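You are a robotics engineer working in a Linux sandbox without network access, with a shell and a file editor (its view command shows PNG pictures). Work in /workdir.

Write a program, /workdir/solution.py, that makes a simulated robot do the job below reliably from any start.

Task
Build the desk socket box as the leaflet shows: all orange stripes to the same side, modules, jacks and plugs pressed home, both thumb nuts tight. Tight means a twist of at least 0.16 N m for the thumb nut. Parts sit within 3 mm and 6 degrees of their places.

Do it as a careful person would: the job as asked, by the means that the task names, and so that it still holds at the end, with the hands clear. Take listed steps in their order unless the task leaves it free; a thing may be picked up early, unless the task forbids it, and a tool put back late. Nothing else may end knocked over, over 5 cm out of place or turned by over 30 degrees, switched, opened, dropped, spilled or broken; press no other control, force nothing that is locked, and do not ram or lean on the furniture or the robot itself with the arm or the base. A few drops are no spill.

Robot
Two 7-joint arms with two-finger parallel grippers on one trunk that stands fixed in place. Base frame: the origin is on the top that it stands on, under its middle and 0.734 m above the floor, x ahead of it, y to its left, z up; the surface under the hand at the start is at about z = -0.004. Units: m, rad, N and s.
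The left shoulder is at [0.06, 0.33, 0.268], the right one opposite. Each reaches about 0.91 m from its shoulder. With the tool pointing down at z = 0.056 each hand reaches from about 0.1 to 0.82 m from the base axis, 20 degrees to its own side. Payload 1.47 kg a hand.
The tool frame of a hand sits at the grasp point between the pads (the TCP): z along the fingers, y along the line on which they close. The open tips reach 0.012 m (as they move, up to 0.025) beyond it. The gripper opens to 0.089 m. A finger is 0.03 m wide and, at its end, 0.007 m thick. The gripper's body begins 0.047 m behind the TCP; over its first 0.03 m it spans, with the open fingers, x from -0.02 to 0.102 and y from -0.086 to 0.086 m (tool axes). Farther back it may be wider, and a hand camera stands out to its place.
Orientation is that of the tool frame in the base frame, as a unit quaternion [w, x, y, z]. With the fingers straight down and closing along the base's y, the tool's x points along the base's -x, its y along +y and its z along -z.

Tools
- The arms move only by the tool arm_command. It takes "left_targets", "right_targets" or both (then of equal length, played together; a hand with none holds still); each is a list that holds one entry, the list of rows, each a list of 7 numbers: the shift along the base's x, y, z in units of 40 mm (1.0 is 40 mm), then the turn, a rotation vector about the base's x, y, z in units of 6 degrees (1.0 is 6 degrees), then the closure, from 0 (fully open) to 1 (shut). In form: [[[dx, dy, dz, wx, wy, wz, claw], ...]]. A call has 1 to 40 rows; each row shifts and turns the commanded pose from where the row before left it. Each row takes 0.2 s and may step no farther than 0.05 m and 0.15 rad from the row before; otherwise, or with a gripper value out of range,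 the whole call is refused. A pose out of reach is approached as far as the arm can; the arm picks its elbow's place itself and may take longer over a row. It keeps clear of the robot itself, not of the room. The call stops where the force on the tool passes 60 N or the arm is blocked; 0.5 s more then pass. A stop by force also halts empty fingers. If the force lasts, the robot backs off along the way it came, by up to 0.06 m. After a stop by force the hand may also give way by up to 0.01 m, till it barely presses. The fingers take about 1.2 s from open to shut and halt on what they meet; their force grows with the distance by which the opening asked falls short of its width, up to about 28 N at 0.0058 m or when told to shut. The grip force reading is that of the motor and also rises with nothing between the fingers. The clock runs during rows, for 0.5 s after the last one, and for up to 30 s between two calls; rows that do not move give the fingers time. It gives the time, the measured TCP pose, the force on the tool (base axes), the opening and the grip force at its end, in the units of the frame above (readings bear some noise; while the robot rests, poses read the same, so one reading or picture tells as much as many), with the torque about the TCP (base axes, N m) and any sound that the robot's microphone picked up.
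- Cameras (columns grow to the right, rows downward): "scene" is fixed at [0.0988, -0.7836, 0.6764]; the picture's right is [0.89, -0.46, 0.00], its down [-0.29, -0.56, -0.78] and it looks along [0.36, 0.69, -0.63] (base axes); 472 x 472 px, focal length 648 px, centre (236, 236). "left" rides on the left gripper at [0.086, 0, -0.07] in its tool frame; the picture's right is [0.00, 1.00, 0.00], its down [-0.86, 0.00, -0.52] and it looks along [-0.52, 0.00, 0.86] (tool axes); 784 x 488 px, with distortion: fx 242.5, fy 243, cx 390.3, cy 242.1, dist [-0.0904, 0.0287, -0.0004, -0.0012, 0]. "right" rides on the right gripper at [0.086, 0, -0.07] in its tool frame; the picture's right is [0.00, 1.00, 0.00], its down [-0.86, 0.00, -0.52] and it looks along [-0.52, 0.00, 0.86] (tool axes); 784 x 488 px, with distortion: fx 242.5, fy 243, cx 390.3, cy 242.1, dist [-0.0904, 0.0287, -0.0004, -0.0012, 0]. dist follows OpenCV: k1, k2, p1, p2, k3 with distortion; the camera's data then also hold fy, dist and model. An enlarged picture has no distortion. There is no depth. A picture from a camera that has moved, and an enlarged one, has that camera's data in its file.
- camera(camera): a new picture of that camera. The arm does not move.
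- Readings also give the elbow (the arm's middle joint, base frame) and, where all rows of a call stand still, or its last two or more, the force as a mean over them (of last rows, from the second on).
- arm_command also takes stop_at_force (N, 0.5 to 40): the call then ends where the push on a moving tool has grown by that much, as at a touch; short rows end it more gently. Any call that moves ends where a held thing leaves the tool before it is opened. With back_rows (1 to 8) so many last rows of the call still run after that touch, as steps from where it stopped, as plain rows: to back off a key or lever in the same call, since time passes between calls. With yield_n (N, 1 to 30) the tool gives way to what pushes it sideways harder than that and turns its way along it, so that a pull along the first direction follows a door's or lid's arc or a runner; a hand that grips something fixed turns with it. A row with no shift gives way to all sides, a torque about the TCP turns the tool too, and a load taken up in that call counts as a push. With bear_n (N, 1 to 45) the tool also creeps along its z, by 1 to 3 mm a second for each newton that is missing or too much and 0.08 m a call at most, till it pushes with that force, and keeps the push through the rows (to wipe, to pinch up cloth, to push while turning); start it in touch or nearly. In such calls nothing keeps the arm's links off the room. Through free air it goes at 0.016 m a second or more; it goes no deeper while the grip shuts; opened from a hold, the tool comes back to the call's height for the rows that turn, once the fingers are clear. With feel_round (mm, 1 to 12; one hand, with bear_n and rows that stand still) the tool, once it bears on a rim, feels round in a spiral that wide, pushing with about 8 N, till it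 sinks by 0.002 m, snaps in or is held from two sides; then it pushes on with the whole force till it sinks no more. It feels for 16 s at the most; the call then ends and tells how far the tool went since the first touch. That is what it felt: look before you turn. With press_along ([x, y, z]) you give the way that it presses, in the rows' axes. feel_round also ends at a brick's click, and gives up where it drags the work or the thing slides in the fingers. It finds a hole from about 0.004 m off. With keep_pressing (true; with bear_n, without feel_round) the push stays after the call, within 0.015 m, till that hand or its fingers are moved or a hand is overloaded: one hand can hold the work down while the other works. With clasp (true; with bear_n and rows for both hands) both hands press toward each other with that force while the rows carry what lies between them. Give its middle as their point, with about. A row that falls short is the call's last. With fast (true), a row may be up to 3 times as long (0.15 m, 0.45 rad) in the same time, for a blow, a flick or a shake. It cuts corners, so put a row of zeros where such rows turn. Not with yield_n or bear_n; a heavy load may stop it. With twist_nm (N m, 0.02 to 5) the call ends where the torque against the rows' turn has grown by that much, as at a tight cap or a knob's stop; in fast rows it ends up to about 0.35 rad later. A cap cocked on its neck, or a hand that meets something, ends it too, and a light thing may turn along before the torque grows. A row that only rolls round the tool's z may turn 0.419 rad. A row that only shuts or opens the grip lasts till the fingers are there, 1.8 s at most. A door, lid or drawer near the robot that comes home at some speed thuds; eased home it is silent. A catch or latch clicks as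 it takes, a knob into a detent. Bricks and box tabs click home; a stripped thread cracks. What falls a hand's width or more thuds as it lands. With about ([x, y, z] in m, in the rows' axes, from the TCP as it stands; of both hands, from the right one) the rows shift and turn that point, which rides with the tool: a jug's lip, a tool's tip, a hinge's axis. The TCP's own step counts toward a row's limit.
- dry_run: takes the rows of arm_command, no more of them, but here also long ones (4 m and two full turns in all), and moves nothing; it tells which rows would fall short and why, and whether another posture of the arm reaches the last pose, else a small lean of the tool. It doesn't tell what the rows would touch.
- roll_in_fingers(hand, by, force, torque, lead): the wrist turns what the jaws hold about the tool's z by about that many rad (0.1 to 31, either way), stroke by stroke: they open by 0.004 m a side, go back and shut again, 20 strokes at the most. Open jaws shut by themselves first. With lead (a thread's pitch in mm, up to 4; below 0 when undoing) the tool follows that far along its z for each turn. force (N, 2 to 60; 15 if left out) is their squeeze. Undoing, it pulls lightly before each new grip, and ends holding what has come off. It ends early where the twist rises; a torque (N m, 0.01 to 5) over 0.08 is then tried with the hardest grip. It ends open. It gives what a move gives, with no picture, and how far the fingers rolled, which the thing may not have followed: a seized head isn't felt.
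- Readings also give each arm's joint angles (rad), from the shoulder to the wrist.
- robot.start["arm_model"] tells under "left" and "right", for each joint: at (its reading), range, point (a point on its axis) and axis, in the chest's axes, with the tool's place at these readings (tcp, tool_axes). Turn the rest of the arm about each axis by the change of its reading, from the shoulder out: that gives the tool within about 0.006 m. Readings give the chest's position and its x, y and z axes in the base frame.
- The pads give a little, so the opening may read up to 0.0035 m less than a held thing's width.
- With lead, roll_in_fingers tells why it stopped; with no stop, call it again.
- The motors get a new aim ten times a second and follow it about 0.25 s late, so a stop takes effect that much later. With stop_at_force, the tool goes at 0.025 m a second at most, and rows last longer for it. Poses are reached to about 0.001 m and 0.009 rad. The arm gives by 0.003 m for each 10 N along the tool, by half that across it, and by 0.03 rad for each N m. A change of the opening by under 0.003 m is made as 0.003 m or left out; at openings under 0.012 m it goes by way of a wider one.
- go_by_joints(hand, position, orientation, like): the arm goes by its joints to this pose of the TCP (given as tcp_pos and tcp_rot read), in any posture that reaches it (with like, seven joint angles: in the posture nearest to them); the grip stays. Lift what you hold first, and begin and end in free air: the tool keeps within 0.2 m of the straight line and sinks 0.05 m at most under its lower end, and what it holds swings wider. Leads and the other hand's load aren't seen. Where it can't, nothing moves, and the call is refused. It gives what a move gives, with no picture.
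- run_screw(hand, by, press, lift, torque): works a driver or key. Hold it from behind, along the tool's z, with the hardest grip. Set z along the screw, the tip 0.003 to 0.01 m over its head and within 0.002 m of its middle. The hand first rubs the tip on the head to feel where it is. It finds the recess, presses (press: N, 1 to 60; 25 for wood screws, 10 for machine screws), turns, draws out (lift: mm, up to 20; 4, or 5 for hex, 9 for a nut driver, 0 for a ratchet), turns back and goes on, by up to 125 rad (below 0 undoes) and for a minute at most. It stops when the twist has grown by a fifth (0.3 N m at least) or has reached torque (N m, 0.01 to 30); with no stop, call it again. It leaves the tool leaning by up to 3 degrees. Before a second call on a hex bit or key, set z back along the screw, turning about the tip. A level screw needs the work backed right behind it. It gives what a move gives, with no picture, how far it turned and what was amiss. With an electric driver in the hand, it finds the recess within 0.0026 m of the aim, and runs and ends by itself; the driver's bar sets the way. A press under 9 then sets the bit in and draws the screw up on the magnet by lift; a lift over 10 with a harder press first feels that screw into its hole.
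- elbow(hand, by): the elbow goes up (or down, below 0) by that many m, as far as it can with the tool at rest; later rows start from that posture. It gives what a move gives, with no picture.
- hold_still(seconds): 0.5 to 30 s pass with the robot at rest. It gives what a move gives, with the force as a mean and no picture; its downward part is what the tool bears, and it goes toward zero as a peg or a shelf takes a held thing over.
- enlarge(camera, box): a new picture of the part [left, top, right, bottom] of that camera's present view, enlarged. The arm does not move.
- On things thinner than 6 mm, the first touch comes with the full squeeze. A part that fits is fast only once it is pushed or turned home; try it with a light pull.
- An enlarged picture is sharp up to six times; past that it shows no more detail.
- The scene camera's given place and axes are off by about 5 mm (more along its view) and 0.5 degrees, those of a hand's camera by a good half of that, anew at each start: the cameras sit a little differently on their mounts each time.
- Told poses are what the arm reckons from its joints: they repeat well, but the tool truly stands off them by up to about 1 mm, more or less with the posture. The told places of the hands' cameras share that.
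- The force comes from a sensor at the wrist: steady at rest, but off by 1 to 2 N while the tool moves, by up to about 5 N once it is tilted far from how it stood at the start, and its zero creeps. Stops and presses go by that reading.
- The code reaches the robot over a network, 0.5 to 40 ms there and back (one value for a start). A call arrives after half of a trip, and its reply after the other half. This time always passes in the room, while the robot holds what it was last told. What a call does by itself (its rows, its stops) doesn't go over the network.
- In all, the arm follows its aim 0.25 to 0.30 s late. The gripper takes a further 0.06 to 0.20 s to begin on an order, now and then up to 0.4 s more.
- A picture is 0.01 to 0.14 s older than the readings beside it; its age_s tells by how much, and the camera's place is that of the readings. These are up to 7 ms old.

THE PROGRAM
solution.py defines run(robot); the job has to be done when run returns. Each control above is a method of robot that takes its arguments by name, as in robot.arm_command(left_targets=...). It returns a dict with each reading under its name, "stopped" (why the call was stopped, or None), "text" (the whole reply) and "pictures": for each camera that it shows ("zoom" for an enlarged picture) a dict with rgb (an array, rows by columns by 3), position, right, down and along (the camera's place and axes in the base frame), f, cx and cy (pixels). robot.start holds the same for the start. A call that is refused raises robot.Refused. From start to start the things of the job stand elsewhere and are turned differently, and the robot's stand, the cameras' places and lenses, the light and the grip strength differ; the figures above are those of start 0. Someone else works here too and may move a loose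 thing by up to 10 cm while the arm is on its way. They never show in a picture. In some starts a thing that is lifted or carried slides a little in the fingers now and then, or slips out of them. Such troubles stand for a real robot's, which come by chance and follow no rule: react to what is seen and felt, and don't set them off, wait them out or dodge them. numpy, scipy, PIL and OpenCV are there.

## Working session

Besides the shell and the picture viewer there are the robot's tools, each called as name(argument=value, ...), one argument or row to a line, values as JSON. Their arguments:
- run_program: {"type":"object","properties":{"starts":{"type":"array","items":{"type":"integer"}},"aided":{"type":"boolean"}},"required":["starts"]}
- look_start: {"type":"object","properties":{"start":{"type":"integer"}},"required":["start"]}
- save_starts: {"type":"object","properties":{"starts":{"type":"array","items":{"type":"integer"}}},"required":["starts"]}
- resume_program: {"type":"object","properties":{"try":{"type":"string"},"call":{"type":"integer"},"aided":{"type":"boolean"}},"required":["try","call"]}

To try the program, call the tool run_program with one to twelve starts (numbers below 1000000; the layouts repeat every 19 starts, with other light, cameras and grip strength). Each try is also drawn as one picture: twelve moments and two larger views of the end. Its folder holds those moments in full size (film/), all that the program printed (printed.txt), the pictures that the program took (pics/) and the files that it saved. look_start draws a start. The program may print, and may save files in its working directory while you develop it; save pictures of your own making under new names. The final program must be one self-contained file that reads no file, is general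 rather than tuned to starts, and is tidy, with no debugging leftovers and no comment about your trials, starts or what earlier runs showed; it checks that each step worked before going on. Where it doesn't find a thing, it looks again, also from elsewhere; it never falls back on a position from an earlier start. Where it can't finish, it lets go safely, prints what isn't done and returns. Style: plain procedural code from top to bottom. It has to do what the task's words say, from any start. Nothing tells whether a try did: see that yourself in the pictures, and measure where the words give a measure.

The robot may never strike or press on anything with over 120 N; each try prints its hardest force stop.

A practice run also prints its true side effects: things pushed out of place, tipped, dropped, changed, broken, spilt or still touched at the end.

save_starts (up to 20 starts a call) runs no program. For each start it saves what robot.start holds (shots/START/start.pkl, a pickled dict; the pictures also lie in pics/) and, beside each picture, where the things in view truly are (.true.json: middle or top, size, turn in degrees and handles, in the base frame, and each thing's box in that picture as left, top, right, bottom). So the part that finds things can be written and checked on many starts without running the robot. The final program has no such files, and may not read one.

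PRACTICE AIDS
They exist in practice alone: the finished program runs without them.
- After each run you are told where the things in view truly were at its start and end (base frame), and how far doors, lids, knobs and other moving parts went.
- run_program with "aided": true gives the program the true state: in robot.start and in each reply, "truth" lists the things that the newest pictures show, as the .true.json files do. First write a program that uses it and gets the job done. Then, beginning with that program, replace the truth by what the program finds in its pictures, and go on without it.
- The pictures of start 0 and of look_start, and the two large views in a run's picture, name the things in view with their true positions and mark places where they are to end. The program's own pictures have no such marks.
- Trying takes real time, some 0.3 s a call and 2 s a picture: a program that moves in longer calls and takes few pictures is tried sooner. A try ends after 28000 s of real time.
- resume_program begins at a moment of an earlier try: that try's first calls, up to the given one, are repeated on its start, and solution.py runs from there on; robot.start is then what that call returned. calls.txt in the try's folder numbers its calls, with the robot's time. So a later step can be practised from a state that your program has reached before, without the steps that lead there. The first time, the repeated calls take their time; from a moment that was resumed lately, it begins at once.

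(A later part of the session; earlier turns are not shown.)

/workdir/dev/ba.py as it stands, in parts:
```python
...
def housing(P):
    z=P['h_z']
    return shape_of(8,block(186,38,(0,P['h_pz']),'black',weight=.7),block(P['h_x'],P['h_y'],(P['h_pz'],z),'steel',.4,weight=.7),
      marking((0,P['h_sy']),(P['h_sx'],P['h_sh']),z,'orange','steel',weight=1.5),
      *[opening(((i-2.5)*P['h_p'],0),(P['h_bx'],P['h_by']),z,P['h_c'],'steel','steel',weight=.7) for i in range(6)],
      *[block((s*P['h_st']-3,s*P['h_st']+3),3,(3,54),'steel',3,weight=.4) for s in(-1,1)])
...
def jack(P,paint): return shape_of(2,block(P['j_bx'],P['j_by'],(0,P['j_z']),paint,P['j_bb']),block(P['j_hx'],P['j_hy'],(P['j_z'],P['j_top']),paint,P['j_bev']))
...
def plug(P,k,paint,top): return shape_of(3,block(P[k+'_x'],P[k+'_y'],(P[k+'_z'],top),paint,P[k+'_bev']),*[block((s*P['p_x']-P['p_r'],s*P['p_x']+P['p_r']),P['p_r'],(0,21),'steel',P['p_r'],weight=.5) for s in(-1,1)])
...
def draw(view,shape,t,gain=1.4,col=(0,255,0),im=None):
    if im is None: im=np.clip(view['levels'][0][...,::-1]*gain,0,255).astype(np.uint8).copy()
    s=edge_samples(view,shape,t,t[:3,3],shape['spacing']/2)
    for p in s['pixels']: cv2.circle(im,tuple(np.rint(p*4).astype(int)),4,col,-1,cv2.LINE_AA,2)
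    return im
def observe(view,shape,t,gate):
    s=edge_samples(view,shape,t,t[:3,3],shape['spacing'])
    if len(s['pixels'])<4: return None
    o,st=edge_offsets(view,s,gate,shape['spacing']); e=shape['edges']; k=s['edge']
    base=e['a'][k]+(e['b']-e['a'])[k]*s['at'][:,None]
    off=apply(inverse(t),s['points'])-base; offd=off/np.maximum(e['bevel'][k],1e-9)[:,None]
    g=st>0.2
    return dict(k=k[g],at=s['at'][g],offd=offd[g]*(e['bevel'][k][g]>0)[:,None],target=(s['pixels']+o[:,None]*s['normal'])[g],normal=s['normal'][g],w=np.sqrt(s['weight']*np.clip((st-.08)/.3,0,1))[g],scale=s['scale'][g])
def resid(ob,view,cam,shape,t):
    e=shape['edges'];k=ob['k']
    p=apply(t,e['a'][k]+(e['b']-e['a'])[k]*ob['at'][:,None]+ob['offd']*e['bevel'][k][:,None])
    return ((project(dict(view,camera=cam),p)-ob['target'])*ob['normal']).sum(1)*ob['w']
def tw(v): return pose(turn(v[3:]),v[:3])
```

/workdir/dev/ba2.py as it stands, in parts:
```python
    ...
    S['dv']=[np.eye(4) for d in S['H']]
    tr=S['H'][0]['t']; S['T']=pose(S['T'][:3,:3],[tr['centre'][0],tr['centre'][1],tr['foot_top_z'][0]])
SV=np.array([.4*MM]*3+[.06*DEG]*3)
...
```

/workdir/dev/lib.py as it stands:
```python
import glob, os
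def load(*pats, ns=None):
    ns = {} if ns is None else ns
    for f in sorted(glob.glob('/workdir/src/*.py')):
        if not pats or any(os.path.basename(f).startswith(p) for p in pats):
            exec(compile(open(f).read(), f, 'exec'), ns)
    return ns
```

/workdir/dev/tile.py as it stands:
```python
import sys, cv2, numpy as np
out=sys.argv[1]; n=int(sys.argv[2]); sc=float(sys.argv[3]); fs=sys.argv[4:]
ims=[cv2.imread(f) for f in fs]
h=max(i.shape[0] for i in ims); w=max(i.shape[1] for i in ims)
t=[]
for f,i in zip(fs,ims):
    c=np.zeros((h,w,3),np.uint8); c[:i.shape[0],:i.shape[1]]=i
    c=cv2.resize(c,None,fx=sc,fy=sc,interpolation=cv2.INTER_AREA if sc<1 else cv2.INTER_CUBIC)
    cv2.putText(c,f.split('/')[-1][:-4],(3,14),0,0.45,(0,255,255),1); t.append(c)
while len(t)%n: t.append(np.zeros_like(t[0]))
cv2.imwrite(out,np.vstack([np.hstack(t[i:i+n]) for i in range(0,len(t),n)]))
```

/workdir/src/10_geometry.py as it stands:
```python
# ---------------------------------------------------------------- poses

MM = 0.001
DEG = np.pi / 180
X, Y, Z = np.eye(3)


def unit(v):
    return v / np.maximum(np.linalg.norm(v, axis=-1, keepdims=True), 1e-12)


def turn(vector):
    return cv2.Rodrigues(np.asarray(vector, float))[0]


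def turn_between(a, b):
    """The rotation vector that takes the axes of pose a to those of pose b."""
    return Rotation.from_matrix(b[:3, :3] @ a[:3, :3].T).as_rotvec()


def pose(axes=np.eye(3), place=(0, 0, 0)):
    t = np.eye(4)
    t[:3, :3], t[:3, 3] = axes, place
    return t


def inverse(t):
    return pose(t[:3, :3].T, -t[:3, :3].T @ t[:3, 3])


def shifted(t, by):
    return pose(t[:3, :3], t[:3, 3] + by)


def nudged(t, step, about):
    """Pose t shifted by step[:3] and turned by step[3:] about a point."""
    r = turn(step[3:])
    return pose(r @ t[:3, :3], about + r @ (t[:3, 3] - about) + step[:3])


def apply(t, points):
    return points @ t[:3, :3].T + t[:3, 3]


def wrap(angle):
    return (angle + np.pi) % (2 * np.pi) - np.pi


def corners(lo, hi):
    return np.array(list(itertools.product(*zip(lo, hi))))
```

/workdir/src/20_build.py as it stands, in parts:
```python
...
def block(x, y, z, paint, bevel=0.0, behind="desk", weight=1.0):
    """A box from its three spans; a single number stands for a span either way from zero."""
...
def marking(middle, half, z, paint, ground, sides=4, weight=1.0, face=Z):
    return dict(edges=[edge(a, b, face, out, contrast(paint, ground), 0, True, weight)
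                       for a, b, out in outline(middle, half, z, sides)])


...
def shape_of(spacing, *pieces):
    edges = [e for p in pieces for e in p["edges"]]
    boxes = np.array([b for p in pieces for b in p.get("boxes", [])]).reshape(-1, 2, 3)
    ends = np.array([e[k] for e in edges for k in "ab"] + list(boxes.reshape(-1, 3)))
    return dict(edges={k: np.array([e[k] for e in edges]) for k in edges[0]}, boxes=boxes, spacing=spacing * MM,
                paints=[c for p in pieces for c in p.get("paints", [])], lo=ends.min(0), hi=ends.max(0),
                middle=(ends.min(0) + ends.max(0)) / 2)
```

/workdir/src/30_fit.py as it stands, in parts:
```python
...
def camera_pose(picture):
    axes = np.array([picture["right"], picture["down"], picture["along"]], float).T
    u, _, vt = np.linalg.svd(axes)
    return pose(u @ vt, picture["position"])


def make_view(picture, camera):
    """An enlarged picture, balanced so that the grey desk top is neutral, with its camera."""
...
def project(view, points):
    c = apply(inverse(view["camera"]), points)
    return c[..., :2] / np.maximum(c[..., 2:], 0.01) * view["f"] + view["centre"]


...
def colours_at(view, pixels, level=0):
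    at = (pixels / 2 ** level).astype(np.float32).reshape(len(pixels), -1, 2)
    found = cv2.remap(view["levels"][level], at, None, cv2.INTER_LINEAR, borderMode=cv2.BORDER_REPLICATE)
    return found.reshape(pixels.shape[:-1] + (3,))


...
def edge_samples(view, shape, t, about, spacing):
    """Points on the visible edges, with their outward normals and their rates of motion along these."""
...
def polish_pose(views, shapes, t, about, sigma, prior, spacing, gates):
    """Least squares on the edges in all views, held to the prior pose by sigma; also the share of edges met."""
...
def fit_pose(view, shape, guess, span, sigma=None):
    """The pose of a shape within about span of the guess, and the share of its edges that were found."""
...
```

```bash
cd /workdir; cat > src/00_head.py <<'E'
"""Builds the desk socket box: modules, jacks, end caps, thumb nuts and plugs, in the leaflet's order."""
import itertools
from types import SimpleNamespace as Record

import cv2
import numpy as np
from scipy.spatial.transform import Rotation
from scipy.stats import qmc
E
cat > src/40_arm.py <<'E'
# ---------------------------------------------------------------- the arms

WIDEST = 0.0888
PLANAR = [0, 1, 3, 4, 5, 6]  # the joints that are solved for; the third stays at zero, which keeps the elbow up


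def new_arm(start, hand):
    model = start["arm_model"][hand]
    chest = pose(np.transpose(start["chest axes"]), start["chest position"])
    axis, point = unit(np.array(model["axis"]) @ chest[:3, :3].T), apply(chest, np.array(model["point"]))
    twist = np.zeros((7, 4, 4))
    twist[:, :3, :3] = np.cross(np.eye(3), axis[:, None])
    twist[:, :3, 3] = np.cross(point, axis)
    bones = [(2, point[1], point[3], 0.085), (3, point[3], point[4], 0.075), (5, point[5], point[6], 0.055)]
    balls = [(link, a + (b - a) * s, radius) for link, a, b, radius in bones for s in np.linspace(0, 1, 6)]
    return Record(hand=hand, side=np.sign(point[0, 1]), at=np.array(model["at"]), range=np.array(model["range"]),
                  axis=axis, point=point, twist=twist, shoulder=point[1], balls=[np.array(v) for v in zip(*balls)],
                  model_tool=chest @ pose(nearest_turn(np.transpose(model["tool_axes"])), model["tcp"]),
                  opening=WIDEST, held=None, camera=None, mount=np.eye(4))


def joint_frames(arm, q):
    """How each link has moved from the model's posture, for a batch of joint angles."""
    angle = (q - arm.at)[..., None, None]
    frames = np.eye(4) + np.sin(angle) * arm.twist + (1 - np.cos(angle)) * (arm.twist @ arm.twist)
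    for i in range(1, 7):
        frames[:, i] = frames[:, i - 1] @ frames[:, i]
    return frames


def tools_at(arm, q):
    return joint_frames(arm, q)[:, -1] @ arm.model_tool


def joints_for(arm, targets, seed=None):
    """Joint angles for a batch of tool poses, and how far each stays from a limit; below zero is out of reach."""
    q = np.tile([0, 0.2, 0, 1.2, 0, 1.0, 0], (len(targets), 1))
    if seed is None:
        wrist = targets[:, :3, 3] - 0.25 * targets[:, :3, 2] - arm.shoulder
        q[:, 0] = np.arctan2(wrist[:, 1], wrist[:, 0]) * np.sign(arm.axis[0, 2])
        rest = tools_at(arm, q)[:, :3, :3].transpose(0, 2, 1) @ targets[:, :3, :3]
        roll = np.arctan2(rest[:, 1, 0] - rest[:, 0, 1], rest[:, 0, 0] + rest[:, 1, 1])
        q[:, 6] = roll * np.sign(arm.axis[6] @ arm.model_tool[:3, 2])
    else:
        q[:, PLANAR] = np.atleast_2d(seed)[:, PLANAR]
    for _ in range(16):
        frames = joint_frames(arm, q)
        tool = frames[:, -1] @ arm.model_tool
        axes = np.einsum("njab,jb->nja", frames[..., :3, :3], arm.axis)
        points = np.einsum("njab,jb->nja", frames[..., :3, :3], arm.point) + frames[..., :3, 3]
        rates = np.concatenate([np.cross(axes, tool[:, None, :3, 3] - points), 0.3 * axes], 2)[:, PLANAR]
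        twist = 0.5 * np.cross(tool[:, :3, :3], targets[:, :3, :3], axis=1).sum(2)
        error = np.hstack([targets[:, :3, 3] - tool[:, :3, 3], 0.3 * twist])
        size = np.linalg.norm(error, axis=1)
        normal = rates @ rates.transpose(0, 2, 1)
        q[:, PLANAR] += np.linalg.solve(normal + (1e-4 + 0.1 * size)[:, None, None] * np.eye(6), rates @ error[..., None])[..., 0]
    if seed is None:
        q[:, 6] = wrap(q[:, 6])
    slack = np.minimum(q - arm.range[:, 0], arm.range[:, 1] - q).min(1)
    agility = np.sqrt(np.maximum(np.linalg.eigvalsh(normal)[:, 0], 0))
    return q, np.where(size < 1 * MM, np.minimum(slack, 12 * agility), -1.0)
E
cat >> src/10_geometry.py <<'E'


def nearest_turn(axes):
    u, _, vt = np.linalg.svd(axes)
    return u @ vt
E
python3 - <<'E'
import re
s=open('/workdir/src/30_fit.py').read()
s=s.replace('''    axes = np.array([picture["right"], picture["down"], picture["along"]], float).T
    u, _, vt = np.linalg.svd(axes)
    return pose(u @ vt, picture["position"])
''','''    return pose(nearest_turn(np.transpose([picture["right"], picture["down"], picture["along"]])), picture["position"])
''')
open('/workdir/src/30_fit.py','w').write(s)
E
cat > dev/k1.py <<'E'
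import sys; sys.path.insert(0,'/workdir/dev')
import lib, pickle, time; lib.load('00','10','40',ns=globals())
np.set_printoptions(suppress=True,precision=3,linewidth=200)
st=pickle.load(open('shots/8/start.pkl','rb'))
D=pickle.load(open('runs/010_start8/data.pkl','rb'))
for h in('left','right'):
    a=new_arm(st,h); ds=[d for d in D if d['h']==h]
    Q=np.array([d['q'] for d in ds]); T=np.array([pose(d['R'],d['p']) for d in ds])
    F=tools_at(a,Q); print('fk err mm',np.abs(F[:,:3,3]-T[:,:3,3]).max()*1e3, max(np.linalg.norm(turn_between(f,t)) for f,t in zip(F,T))/DEG)
    t0=time.time(); q,m=joints_for(a,T); print(time.time()-t0)
    for i in range(4,len(q),4): print(Q[i],q[i],m[i].round(2))
DOWN=np.diag([-1.,1,-1])
for z in(0.03,0.12,0.35):
  for lean in(0,-30,-60,30,60):
    rs=np.arange(.12,.8,.04); T=np.array([pose(turn(Y*lean*DEG)@turn(Z*np.pi)@DOWN,a.shoulder*[1,1,0]+[r,0,z]) for r in rs])
    q,m=joints_for(a,T); print(z,lean,m.round(2))
  for lean in(30,60):
    rs=np.arange(.12,.8,.04); T=np.array([pose(turn(X*lean*DEG)@turn(Z*np.pi/2)@DOWN,a.shoulder*[1,1,0]+[r,0,z]) for r in rs])
    q,m=joints_for(a,T); print(z,'side',lean,m.round(2))
print(rs)
E
python3 dev/k1.py
```

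```text
fk err mm 1.2590617098445778 0.23303648489455706
0.0050694942474365234
[-0.033 -1.096  0.944  2.737  0.831  1.358  1.866] [ 1.02  -0.643  0.     2.806  0.005  0.98   2.584] 0.35
[ 1.766  0.937 -0.99   1.36   0.785  1.264  2.3  ] [1.135 0.676 0.    1.402 0.002 1.067 2.702] 0.35
[ 1.972  0.358 -1.454  2.253 -2.168 -0.873 -1.67 ] [ 0.898 -0.312  0.     2.682  0.512  0.512  2.053] 0.48
[-1.651 -0.654  1.909  2.014  0.742  1.018  2.632] [ 0.4    0.263  0.     2.061 -0.001  0.814  3.141] -0.09
[ 1.803 -0.824 -0.831  2.906  2.442 -0.991  0.023] [ 0.494 -1.449  0.     3.242  0.002  1.349  2.064] -0.08
[ 0.728 -1.157 -0.911  2.972 -0.862  1.262  0.586] [-0.083 -0.812  0.     3.039  0.003  0.913 -0.085] 0.12
[ 1.115  0.325 -0.326  2.033  0.14   0.81  -0.864] [ 0.807  0.308  0.     2.034 -0.003  0.804 -0.764] 1.12
[-0.78  -0.942  1.36   2.564  1.04   1.161  1.41 ] [ 0.618 -0.192  0.     2.652 -0.001  0.684  2.183] 0.51
fk err mm 0.773102513174917 0.19260116741240998
0.00433802604675293
[-0.042 -1.115  0.951  2.737  0.841  1.367  1.862] [ 1.024 -0.647  0.     2.809 -0.003  0.978  2.597] 0.35
[ 0.944 -0.614 -0.691  2.824 -0.497  0.88  -0.887] [ 0.302 -0.496  0.     2.847  0.     0.791 -1.267] 0.31
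[ 1.864 -1.986 -0.843  3.163 -1.271  2.059  1.688] [ 0.905 -1.482  0.     3.279 -0.35   1.115  1.023] -0.12
[ 2.035 -0.777 -1.593  2.29  -0.927  1.07  -2.534] [0.335 0.058 0.    2.36  0.    0.725 3.08 ] -0.03
[-0.771 -0.377  0.37   2.779  0.202  0.726  0.995] [-0.427 -0.353  0.     2.781  0.003  0.713  1.145] 0.38
[-0.365 -0.031 -0.187  2.457 -0.007  0.716 -2.115] [-0.551 -0.031  0.     2.456  0.004  0.717 -2.124] 0.7
0.03 0 [-1.   -0.18 -0.03  0.1   0.24  0.37  0.51  0.65  0.8   0.95  1.12  1.3   1.26  1.08  0.83  0.29 -1.  ]
0.03 -30 [-1.   -0.52 -0.49 -0.2  -0.08  0.04  0.16  0.29  0.42  0.45  0.33  0.2   0.05  0.1   0.28  0.47  0.69]
0.03 -60 [-0.22 -1.   -1.   -0.92 -1.   -0.26 -0.08  0.08  0.22  0.34  0.46  0.56  0.67  0.77  0.87  0.97  0.86]
0.03 30 [ 0.15  0.28  0.42  0.56  0.7   0.85  1.01  1.18  1.36  1.21  1.01  0.7  -1.   -1.   -1.   -1.   -1.  ]
0.03 60 [ 0.56  0.71  0.86  1.01  1.18  1.34  1.23  1.09  0.76 -1.   -1.   -1.   -1.   -1.   -1.   -1.   -1.  ]
0.03 side 30 [-0.1   0.02  0.14  0.26  0.38  0.51  0.64  0.77  0.92  1.06  1.22  1.32  1.2   1.02  0.72 -1.   -1.  ]
0.03 side 60 [ 0.28  0.35  0.44  0.53  0.64  0.75  0.87  1.    1.13  1.28  1.27  1.17  1.05  0.79  0.08 -1.   -1.  ]
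0.12 0 [-0.09 -0.01  0.08  0.19  0.31  0.44  0.57  0.71  0.85  1.    1.17  1.34  1.21  1.03  0.75 -1.   -1.  ]
0.12 -30 [-0.55 -1.   -1.   -0.31 -0.14 -0.    0.13  0.16  0.14  0.16  0.21  0.28  0.37  0.49  0.62  0.78  0.96]
0.12 -60 [-0.25 -1.   -1.   -0.61 -0.62 -0.07  0.02  0.13  0.25  0.38  0.51  0.64  0.78  0.92  0.92  0.79  0.65]
0.12 30 [ 0.24  0.36  0.49  0.62  0.76  0.9   1.06  1.23  1.37  1.2   0.97  0.62 -1.   -1.   -1.   -1.   -1.  ]
0.12 60 [ 0.56  0.7   0.85  1.01  1.18  1.26  1.18  1.07  0.8  -1.   -1.   -1.   -1.   -1.   -1.   -1.   -1.  ]
0.12 side 30 [ 0.02  0.09  0.19  0.29  0.41  0.53  0.66  0.79  0.93  1.08  1.24  1.33  1.19  0.99  0.68 -1.   -1.  ]
0.12 side 60 [ 0.25  0.32  0.4   0.49  0.59  0.71  0.83  0.95  1.09  1.24  1.4   1.3   1.12  0.86  0.37 -1.   -1.  ]
0.35 0 [ 0.68  0.71  0.75  0.81  0.89  0.98  1.08  1.19  1.33  1.31  1.16  0.97  0.69 -1.   -1.   -1.   -1.  ]
0.35 -30 [-0.09  0.24  0.42  0.44  0.47  0.53  0.6   0.68  0.78  0.89  1.02  1.15  1.3   1.28  1.14  0.94  0.61]
0.35 -60 [-0.09 -0.09 -0.09  0.01  0.03  0.07  0.15  0.24  0.27  0.16  0.08  0.03  0.02  0.02  0.06  0.13  0.22]
0.35 30 [ 0.85  0.93  1.02  1.12  1.13  1.13  1.11  1.07  0.98  0.57 -1.   -1.   -1.   -1.   -1.   -1.   -1.  ]
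0.35 60 [ 0.77  0.79  0.78  0.77  0.73  0.68  0.6   0.45 -1.   -1.   -1.   -1.   -1.   -1.   -1.   -1.   -1.  ]
0.35 side 30 [ 0.7   0.72  0.76  0.82  0.89  0.98  1.08  1.2   1.33  1.35  1.2   1.01  0.74  0.02 -1.   -1.   -1.  ]
0.35 side 60 [ 0.67  0.69  0.74  0.8   0.87  0.96  1.06  1.18  1.31  1.35  1.31  1.13  0.88  0.44 -1.   -1.   -1.  ]
[0.12 0.16 0.2  0.24 0.28 0.32 0.36 0.4  0.44 0.48 0.52 0.56 0.6  0.64 0.68 0.72 0.76]
```

```bash
cd /workdir; sed -i 's/np.tile(\[0, 0.2, 0, 1.2, 0, 1.0, 0\]/np.tile([0, 0.2, 0, 2.2, 0, 0.74, 0]/' src/40_arm.py
cat > dev/pole.py <<'E'
import sys; sys.path.insert(0,'/workdir/dev')
import lib, pickle, time; lib.load('00','10','30',ns=globals())
out=[]
for s in (1,2,5,7,10,11,9,4):
    p=pickle.load(open(f'shots/{s}/start.pkl','rb'))['pictures']['scene']
    v=make_view(p,camera_pose(p)); k=3
    im=cv2.resize(np.clip(p['rgb'][...,::-1]*1.5,0,255).astype(np.uint8),None,fx=k,fy=k,interpolation=cv2.INTER_CUBIC)
    def line(P,c): cv2.polylines(im,[np.rint((project(v,np.array(P))+.5)*k).astype(np.int32)],False,c,1,cv2.LINE_AA)
    a=np.linspace(0,2*np.pi,30)
    for z,r in((-.004,.045),(.04,.045)): line(np.c_[r*np.cos(a),r*np.sin(a),a*0+z],(0,255,0))
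    line([[0,0,0],[0,0,.5]],(0,0,255))
    for z in(.1,.2,.3): line([[-.1,0,z],[.1,0,z]],(0,255,255))
    c=(project(v,np.array([[0,0,.12]]))[0]*k).astype(int); im=cv2.copyMakeBorder(im,400,400,400,400,0)
    out.append(im[c[1]+100:c[1]+700,c[0]+175:c[0]+625])
cv2.imwrite('v/a.png',np.vstack([np.hstack(out[:4]),np.hstack(out[4:])]))
E
python3 dev/pole.py
```

```text
(no output)
```

View /workdir/v/a.png

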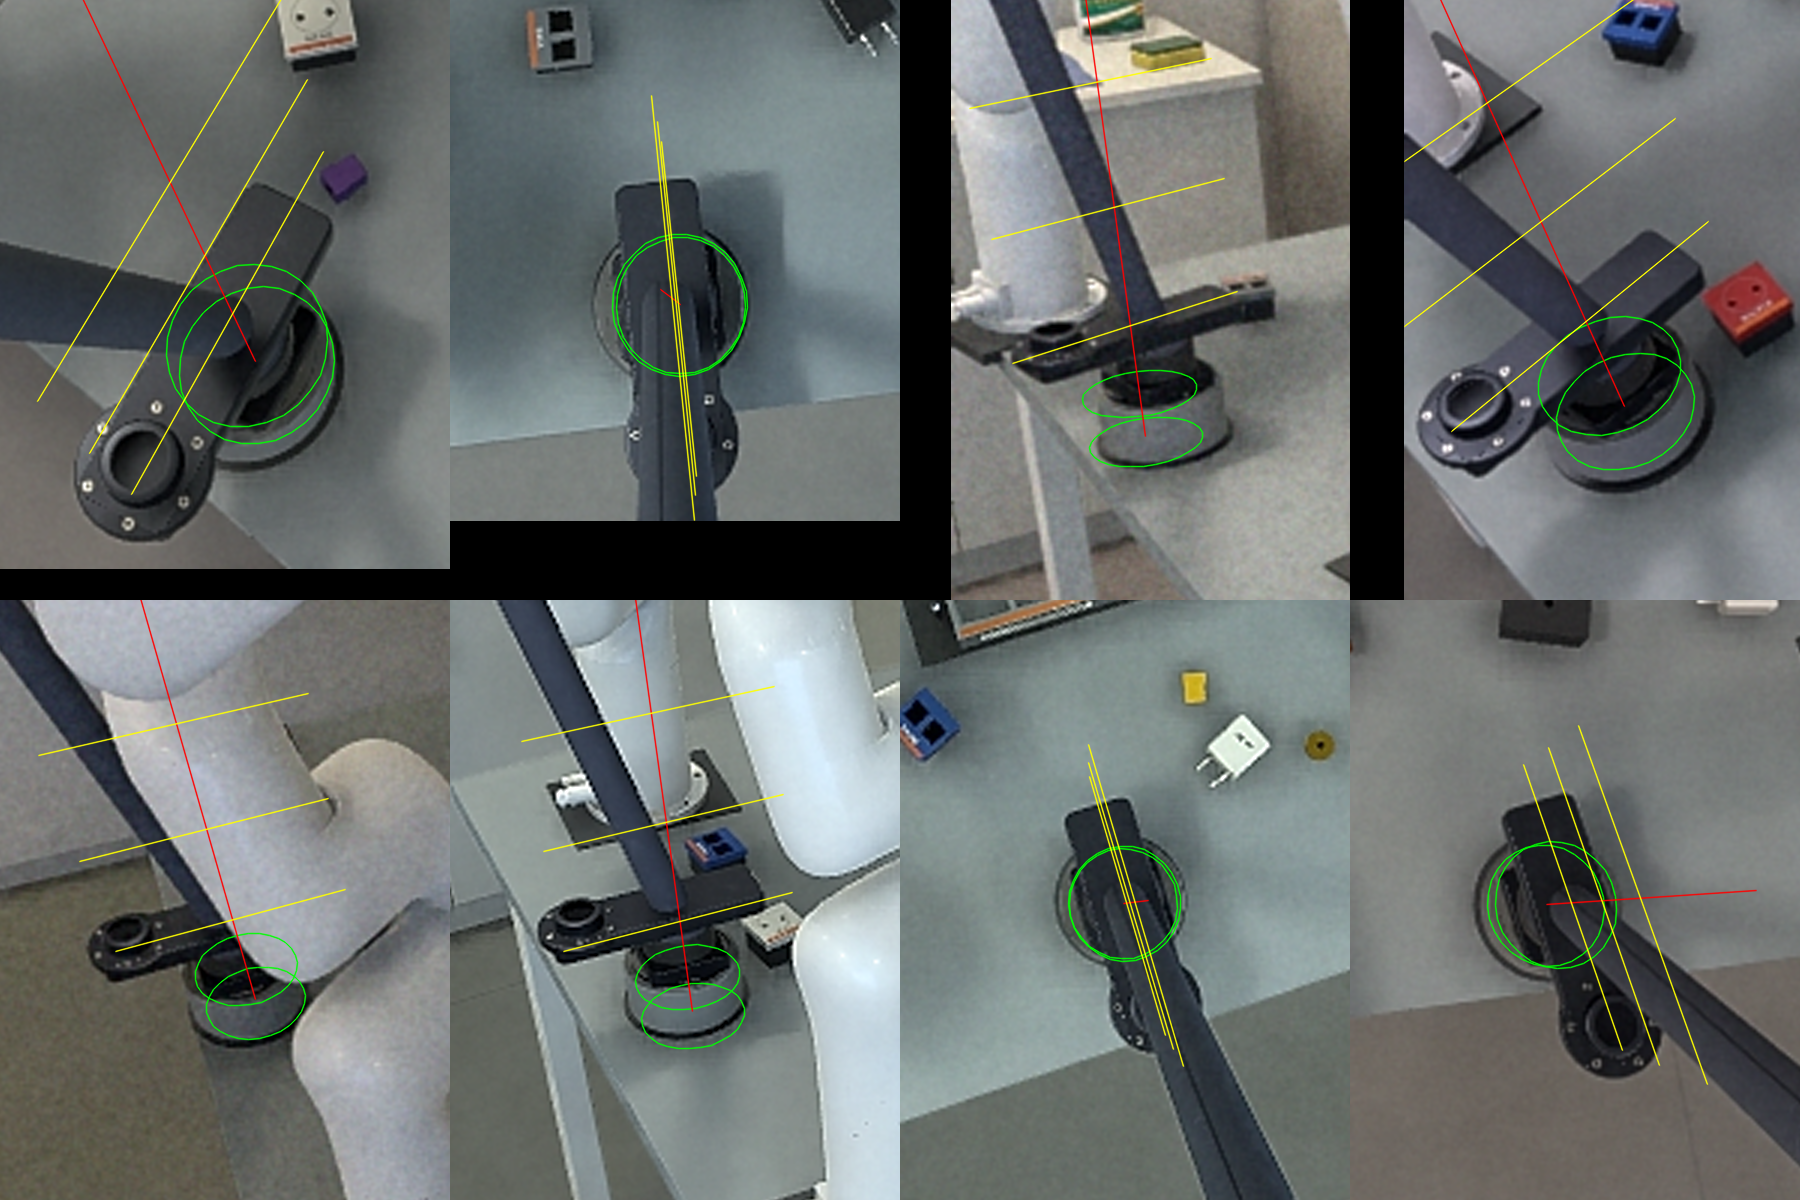

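```bash
cd /workdir; cat > dev/ba3.py <<'E'
exec(open('/workdir/dev/ba.py').read())
np.set_printoptions(suppress=True,linewidth=200)
sets,P=pickle.load(open('dev/sets2.pkl','rb'))
P.update(m_top=32.,c_top=40.,t_top=61.,a_top=69.,n_r=12.,n_z=0.,n_top=14.,r_top=35.)
def module(P,paint,kind):
    z=P['m_top']
    ps=[block(P['m_b'],P['m_b'],(0,P['m_z']),'black',weight=.7),block(P['m_p'],P['m_p'],(P['m_z'],z),paint,P['m_bev']),marking((0,P['m_sy']),(P['m_sx'],P['m_sh']),z,'orange',paint,weight=1.5)]
    if kind=='socket': ps+=[opening((s*P['p_x'],P['s_y']),P['s_r'],z,P['s_c'],'hole',paint,8) for s in(-1,1)]
    if kind=='data': ps+=[opening((s*P['d_x'],P['d_y']),(P['d_hx'],P['d_hy']),z,P['d_c'],'hole',paint) for s in(-1,1)]
    if kind=='usb': ps+=[opening((0,P['u_y']),(P['u_hx'],P['u_hy']),z,P['u_c'],'hole',paint),opening((0,P['u2_y']),(P['u2_hx'],P['u2_hy']),z,P['u_c'],'hole',paint)]
    if kind=='switch': ps+=[block(P['r_x'],(P['r_y0'],P['r_y1']),(z,P['r_top']),'red',.8,'white')]
    return shape_of(4,*ps)
def cap(P): return shape_of(4,block((P['c_x0'],P['c_x1']),P['c_y'],(0,P['c_top']),'black',P['c_bev']),marking((0,0),P['c_r'],P['c_top'],'hole','black',12,2))
def paint_at(v,p,opts):
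    c=np.median(colours_at(v,project(v,p+np.random.RandomState(0).uniform(-.006,.006,(30,3))*[1,1,0])),0)
    return min(opts,key=lambda o:np.linalg.norm(np.log((c+5)/(c.mean()+5))-np.log((np.array(PAINT[o])+5)/(np.mean(PAINT[o])+5))))
items=[]
for S in sets:
    groups={}
    for d in S['ds']:
        if d['tag'] not in('finger','housing'): groups.setdefault((d['tag'],tuple(d['t']['centre'])),[]).append(d)
    for (name,_),ds in groups.items():
        if len(ds)<3: continue
        t=ds[0]['t']; told=[camera_pose(d['pic'])@S['mount'] for d in ds]; vs=[make_view(d['pic'],c) for d,c in zip(ds,told)]
        c=np.array(t['centre'])+[0,0,.0015]; Rz=turn(Z*t['yaw']*DEG); Rs=[Rz]
        if name=='socket module': col=paint_at(vs[0],c+[0,0,.016],['white','red']); f=lambda P,col=col:module(P,col,'socket')
        elif name=='switch module': f=lambda P:module(P,'white','switch')
        elif name=='charging module': f=lambda P:module(P,'black','usb')
        elif name=='data module': f=lambda P:module(P,'grey','data')
        elif name=='phone module': f=lambda P:module(P,'blue','data')
        elif name=='end cap': f=cap
        elif name=='network jack': col=paint_at(vs[0],c,['yellow','green','purple','red']); f=lambda P,col=col:jack(P,col); Rs=[turn(Z*(t['yaw']*DEG+k*np.pi))@turn(Y*85*DEG) for k in(0,1)]
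        elif name=='tablet charger': f=lambda P:plug(P,'t','white',P['t_top']); Rs=[turn(Z*(t['yaw']*DEG+k*np.pi))@turn(X*90*DEG) for k in(0,1)]
        elif name=='power adaptor': f=lambda P:plug(P,'a','black',P['a_top']); Rs=[turn(Z*(t['yaw']*DEG+k*np.pi))@turn(X*90*DEG) for k in(0,1)]
        else: continue
        sh=f(P); best=[]
        for R in Rs:
            T0=pose(R,c-R@sh['middle']); T,share=fit_pose(vs[0],sh,T0,np.array([2,2,1.5,20,20,40])*MM)
            T,share=polish_pose(vs,[sh]*3,T,sh['middle'],np.array([3,3,3,20,20,50])*MM,T0,sh['spacing'],np.array([1.5,1,.7,.5])*MM); best.append((share,T))
        share,T=max(best,key=lambda b:b[0])
        print(S['s'],S['h'],name,round(share,2),np.round((apply(T,sh['middle'])-c)/MM,1))
        if share>.3: items.append(dict(name=name,f=f,T=T,vs=vs,told=told,dv=[np.eye(4)]*3,t=t))
keys=[k for k in P if k[:2] not in('f_','h_','l_','n_') and k not in('s_c','d_c','u_c')]
SV=np.array([.4*MM]*3+[.06*DEG]*3); Pinit=dict(P)
for it,gate in enumerate(np.array([1,.7,.7,.5,.5,.4,.4,.3,.3,.3])*MM):
    nP=len(keys); n=nP+24*len(items); A=np.zeros((n,n)); b=np.zeros(n)
    for m,I in enumerate(items):
        sh=I['f'](P); shs=[I['f'](dict(P,**{k:P[k]+.05})) for k in keys]; o=nP+24*m
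        for j,v in enumerate(I['vs']):
            v['camera']=I['told'][j]@I['dv'][j]; ob=observe(v,sh,I['T'],gate)
            if ob is None or len(ob['k'])<4: continue
            r=resid(ob,v,v['camera'],sh,I['T'])
            J=[(resid(ob,v,v['camera'],s2,I['T'])-r)/.05 if len(s2['edges']['a'])==len(sh['edges']['a']) else 0*r for s2 in shs]
            J+=[(resid(ob,v,v['camera'],sh,I['T']@tw(np.eye(6)[i]*1e-5))-r)/1e-5 for i in range(6)]
            J+=[(resid(ob,v,v['camera']@tw(np.eye(6)[i]*1e-5),sh,I['T'])-r)/1e-5 for i in range(6)]
            J=np.array(J).T; c=np.r_[np.arange(nP),o+np.arange(6),o+6+6*j+np.arange(6)]; noise=max(.8,.4*gate*np.median(ob['scale']))
            w=1/(1+(r/noise)**2)**1.5/noise**2; A[np.ix_(c,c)]+=J.T*w@J; b[c]-=J.T*w@r
        for j in range(3):
            k=o+6+6*j+np.arange(6); A[k,k]+=SV**-2; b[k]-=np.r_[I['dv'][j][:3,3],turn_between(np.eye(4),I['dv'][j])]*SV**-2
        k=o+np.arange(6); A[k,k]+=1e4
    A[np.arange(nP),np.arange(nP)]+=2
    x=np.linalg.solve(A,b)
    for i,k in enumerate(keys): P[k]+=x[i]
    for m,I in enumerate(items):
        o=nP+24*m; I['T']=I['T']@tw(x[o:o+6]); I['dv']=[dv@tw(x[o+6+6*j:o+12+6*j]) for j,dv in enumerate(I['dv'])]
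print({k:round(float(P[k]),2) for k in keys})
print([(I['name'][:4],round((apply(I['T'],I['f'](P)['middle'])[2]-I['t']['centre'][2])*1e3,1),round(np.degrees(np.arccos(I['T'][2,2])),1)) for I in items])
out=[];seen=set()
for I in items:
    if I['name'] in seen: continue
    seen.add(I['name']); out.append(cv2.resize(draw(I['vs'][1],I['f'](P),I['T'])[:,120:664],None,fx=.8,fy=.8,interpolation=cv2.INTER_AREA))
while len(out)%3: out.append(out[0]*0)
cv2.imwrite('v/a.png',np.vstack([np.hstack(out[i:i+3]) for i in range(0,len(out),3)]))
E
time python3 dev/ba3.py 2>&1 | tail -60
```

```text
8 left switch module 0.82 [-0.1 -0.3 -1.7]
8 left socket module 0.89 [-0.2 -0.2 -2. ]
8 left charging module 0.73 [-0.5 -0.2 -2.4]
8 left data module 0.7 [-0.1  0.  -2. ]
8 left network jack 0.62 [-0.2  0.1 -2. ]
8 left network jack 0.61 [-0.3 -0.2 -2. ]
8 left network jack 0.7 [-0.4  0.4 -2.1]
8 right network jack 0.68 [ 0.   0.1 -2.3]
8 right tablet charger 0.87 [ 0.2 -0.4 -2.9]
8 right power adaptor 0.63 [-0.3  0.2 -2.8]
9 left switch module 0.85 [ 0.2 -0.3 -1.4]
9 left socket module 0.83 [-0.1 -0.7 -2. ]
9 left socket module 0.9 [-0.   0.1 -1.9]
9 left charging module 0.8 [-0.4 -0.4 -2.2]
9 left data module 0.86 [ 0.  -0.7 -2.1]
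9 left phone module 0.84 [ 0.   0.1 -2.1]
9 left network jack 0.58 [ 0.6 -0.3 -1.9]
9 left network jack 0.67 [ 0.4 -0.5 -1.6]
9 left power adaptor 0.59 [ 0.1  0.3 -3.4]
9 right end cap 0.68 [ 1.  -0.1 -1.6]
9 right network jack 0.68 [ 0.2 -0.2 -1.1]
9 right network jack 0.06 [-1.2 -0.  -1.4]
14 left socket module 0.87 [-0.5  1.2 -1.8]
14 left socket module 0.67 [ 0.2  0.2 -1.3]
14 left charging module 0.89 [-0.1  1.2 -1.9]
14 left data module 0.7 [-0.4  1.  -1.9]
14 left phone module 0.81 [-0.6  0.9 -1.8]
14 left network jack 0.66 [-0.6  0.6 -2.4]
14 right end cap 0.87 [-0.3 -0.2 -1.4]
14 right end cap 0.77 [ 0.5 -1.  -1.2]
14 right network jack 0.76 [ 0.3  0.5 -2. ]
14 right network jack 0.68 [ 0.1  0.6 -2.1]
14 right network jack 0.85 [ 0.3 -0.  -2.1]
14 right tablet charger 0.82 [ 0.4 -0.5 -1.2]
14 right power adaptor 0.6 [ 0.1 -0.6 -1.5]
{'m_b': 20.27, 'm_z': 23.38, 'm_sx': 20.03, 'm_sy': -19.22, 'm_sh': 2.06, 'm_bev': 0.93, 'm_p': 22.5, 's_y': 1.98, 's_r': 2.32, 'd_x': 10.48, 'd_y': 1.98, 'd_hx': 7.5, 'd_hy': 8.29, 'u_y': 7.98, 'u_hx': 6.26, 'u_hy': 2.54, 'u2_y': -4.02, 'u2_hx': 4.31, 'u2_hy': 1.54, 'r_x': 8.91, 'r_y0': -8.85, 'r_y1': 15.89, 'j_bx': 7.44, 'j_by': 8.22, 'j_z': 14.83, 'j_hx': 8.4, 'j_hy': 9.49, 'j_bev': 0.7, 'j_bb': 0.52, 'j_top': 23.81, 'c_x0': -9.79, 'c_x1': 23.89, 'c_y': 32.86, 'c_r': 3.49, 'c_bev': 0.25, 't_x': 18.02, 't_y': 12.77, 't_z': 19.02, 't_bev': 2.66, 'a_x': 19.71, 'a_y': 14.64, 'a_z': 19.28, 'a_bev': 2.26, 'p_r': 1.81, 'p_x': 9.5, 'm_top': 31.66, 'c_top': 39.62, 't_top': 60.98, 'a_top': 68.72, 'r_top': 34.36}
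[('swit', np.float64(0.1), np.float64(0.1)), ('sock', np.float64(-0.2), np.float64(0.1)), ('char', np.float64(-0.6), np.float64(0.2)), ('data', np.float64(-0.1), np.float64(0.2)), ('netw', np.float64(-0.1), np.float64(85.1)), ('netw', np.float64(-0.4), np.float64(84.7)), ('netw', np.float64(0.2), np.float64(85.2)), ('netw', np.float64(-0.4), np.float64(85.0)), ('tabl', np.float64(-0.9), np.float64(88.4)), ('powe', np.float64(-0.8), np.float64(90.3)), ('swit', np.float64(0.1), np.float64(0.0)), ('sock', np.float64(-0.2), np.float64(0.1)), ('sock', np.float64(-0.6), np.float64(0.2)), ('char', np.float64(-0.6), np.float64(0.4)), ('data', np.float64(-0.3), np.float64(0.1)), ('phon', np.float64(-0.3), np.float64(0.1)), ('netw', np.float64(-0.6), np.float64(85.1)), ('netw', np.float64(-0.1), np.float64(85.4)), ('powe', np.float64(-1.1), np.float64(89.8)), ('end ', np.float64(-0.2), np.float64(0.2)), ('netw', np.float64(0.3), np.float64(85.1)), ('sock', np.float64(0.1), np.float64(0.2)), ('sock', np.float64(0.1), np.float64(0.1)), ('char', np.float64(-0.3), np.float64(0.2)), ('data', np.float64(0.1), np.float64(0.2)), ('phon', np.float64(-0.0), np.float64(0.2)), ('netw', np.float64(-1.1), np.float64(85.3)), ('end ', np.float64(0.4), np.float64(0.1)), ('end ', np.float64(0.5), np.float64(0.1)), ('netw', np.float64(-0.7), np.float64(84.5)), ('netw', np.float64(-0.1), np.float64(85.0)), ('netw', np.float64(-1.1), np.float64(84.3)), ('tabl', np.float64(0.6), np.float64(89.9)), ('powe', np.float64(0.4), np.float64(89.7))]
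real	0m42.760s
user	0m47.746s
sys	0m0.911s
```

View /workdir/v/a.png

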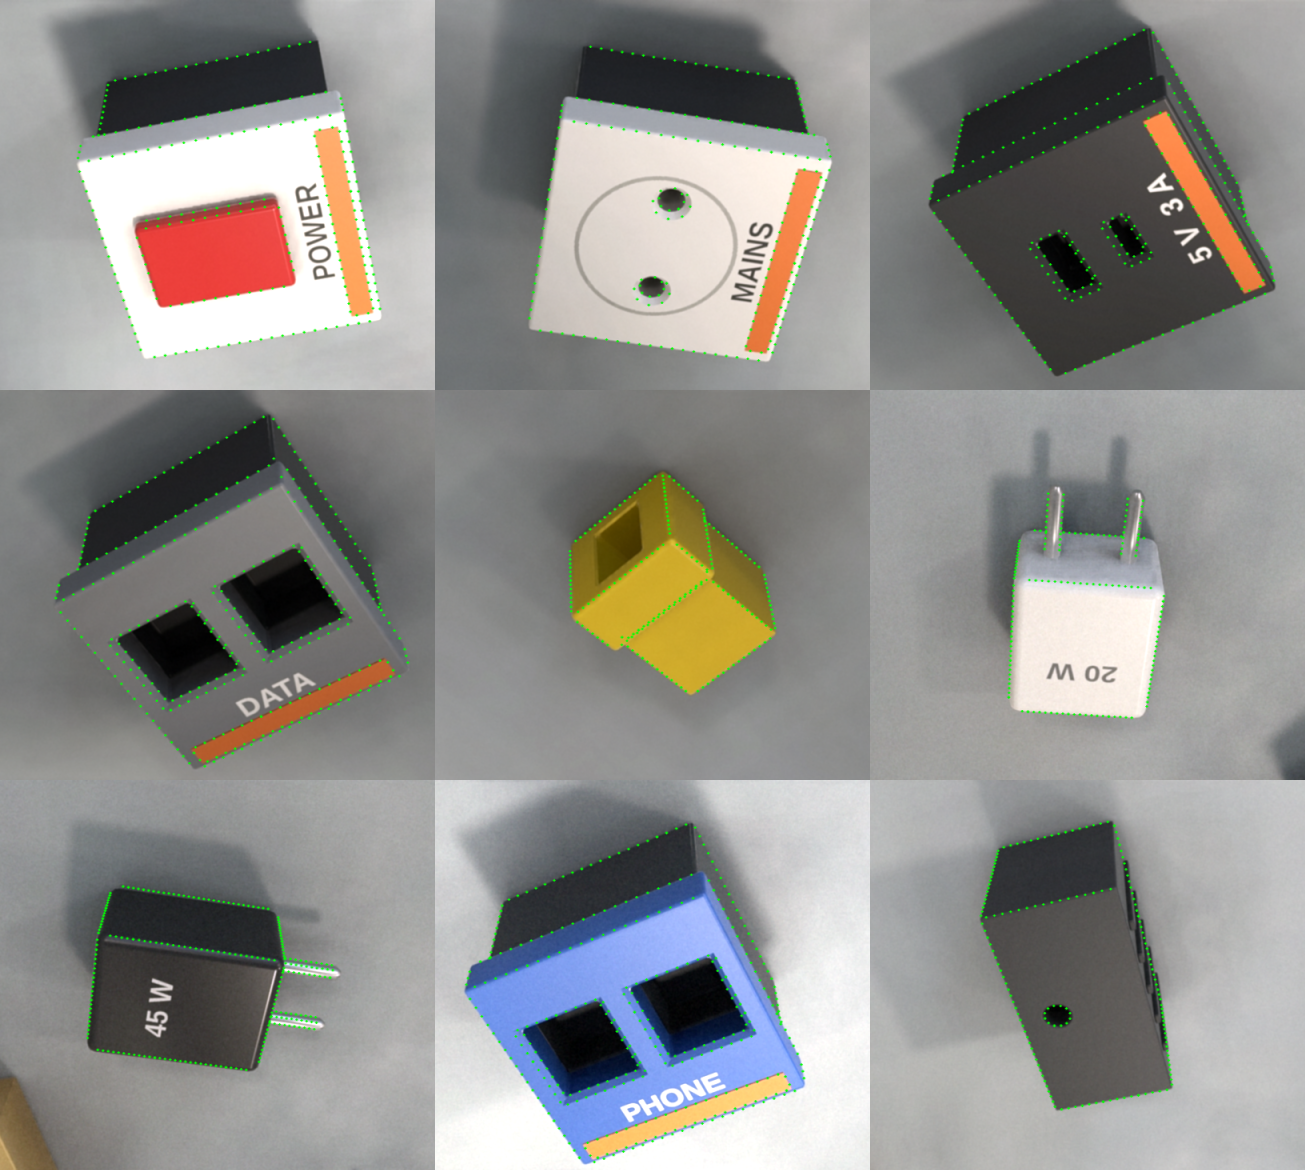

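```bash
cd /workdir; ls runs/003_start0/pics runs/004_start12/pics | grep -v json | head -60 | tr '\n' ' '
```

```text
runs/003_start0/pics: 000_left.png 000_right.png 000_scene.png 001_zoom.png 002_zoom.png 003_zoom.png 004_zoom.png 005_zoom.png  runs/004_start12/pics: 000_left.png 000_right.png 000_scene.png 001_zoom.png 002_zoom.png 003_zoom.png 004_zoom.png 005_zoom.png 006_zoom.png 007_zoom.png 008_zoom.png 009_zoom.png 
```

```bash
cd /workdir; python3 dev/tile.py v/a.png 2 0.9 runs/004_start12/pics/00{2,3,4,5,7,8}_zoom.png
```

```text
(no output)
```

View /workdir/v/a.png

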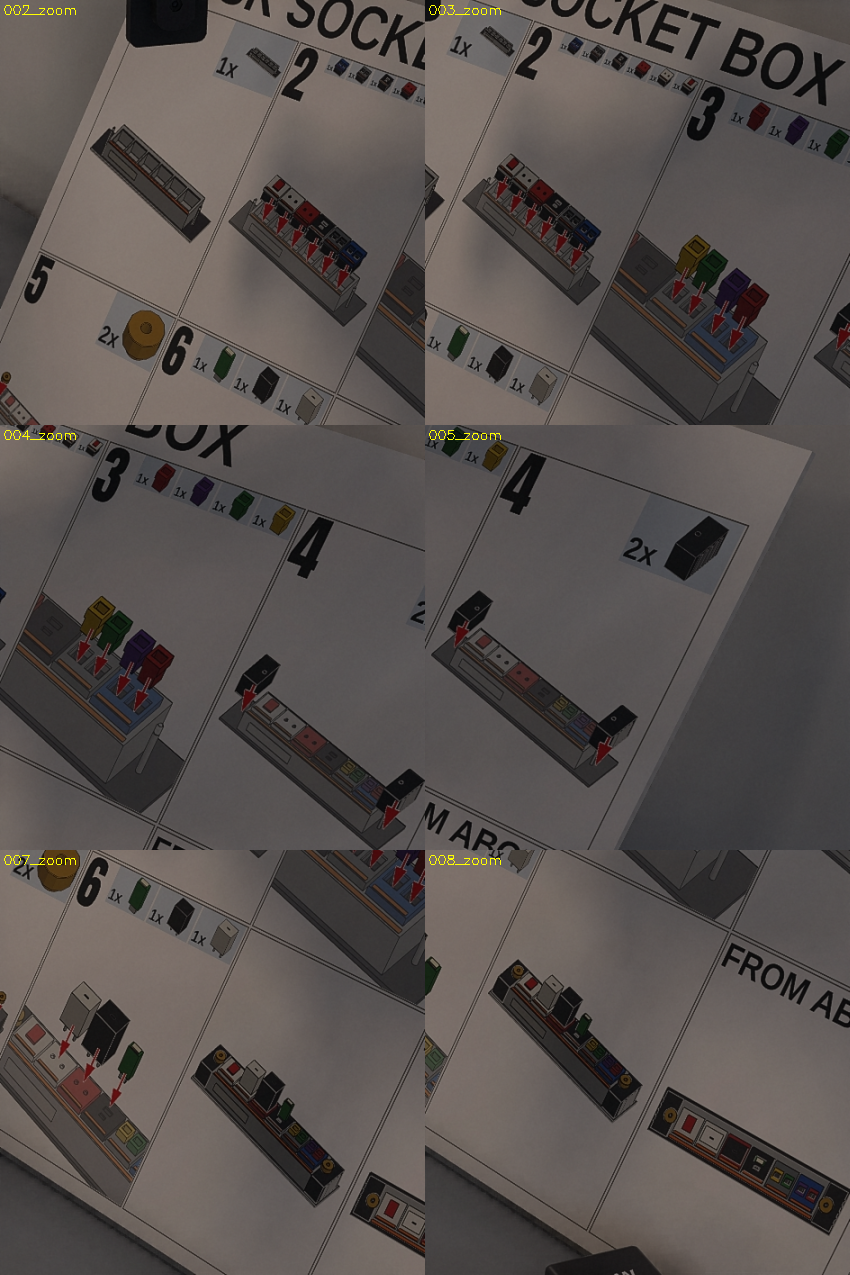

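```bash
cd /workdir; cat > dev/ba4.py <<'E'
exec(open('/workdir/dev/ba.py').read())
sets,P=pickle.load(open('dev/sets2.pkl','rb'))
print({k:round(float(v),2) for k,v in P.items() if k[:2] in('f_','h_')})
out=[]
for S in sets[:3:2]:
  print(S['T'][2,3], S['H'][0]['t']['foot_top_z'])
  T=shifted(S['T'],-Z*2*MM); Q=dict(P,h_z=P['h_z']+2,h_pz=5)
  for i in (2,5):
    v=make_view(S['H'][i]['pic'],camera_pose(S['H'][i]['pic'])@S['dv'][i]@S['mount'])
    c=project(v,apply(T,np.array([[.165*(1 if i==2 else -1),0,.025]])))[0].astype(int)
    im=np.clip(v['levels'][0][...,::-1]*1.6,0,255).astype(np.uint8); k=2
    im=cv2.resize(im,None,fx=k,fy=k,interpolation=cv2.INTER_CUBIC)
    s=edge_samples(v,housing(Q),T,T[:3,3],3*MM)
    for p in s['pixels']: cv2.circle(im,tuple(np.rint(((p+.5)*k-.5)*4).astype(int)),4,(0,255,0),-1,cv2.LINE_AA,2)
    im=cv2.copyMakeBorder(im,400,400,400,400,0); out.append(im[c[1]*k+80:c[1]*k+720,c[0]*k:c[0]*k+800])
cv2.imwrite('v/a.png',np.vstack([np.hstack(out[:2]),np.hstack(out[2:])]))
E
python3 dev/ba4.py
```

```text
{'f_y': -0.1, 'f_tip': -1.18, 'f_far': -14.13, 'f_out': 7.03, 'f_near': 16.0, 'f_cx': 15.1, 'f_cz': -0.97, 'h_x': 148.19, 'h_y': 32.87, 'h_z': 43.82, 'h_sx': 145.24, 'h_sy': -28.56, 'h_sh': 2.47, 'h_p': 48.05, 'h_bx': 20.85, 'h_by': 20.86, 'h_c': 1.44, 'h_pz': 3.33, 'h_st': 158.74, 'h_fs': -0.1}
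-0.00041896845905766214 [-0.002, 0.052]
-0.0054375005345292495 [-0.007, 0.047]
```

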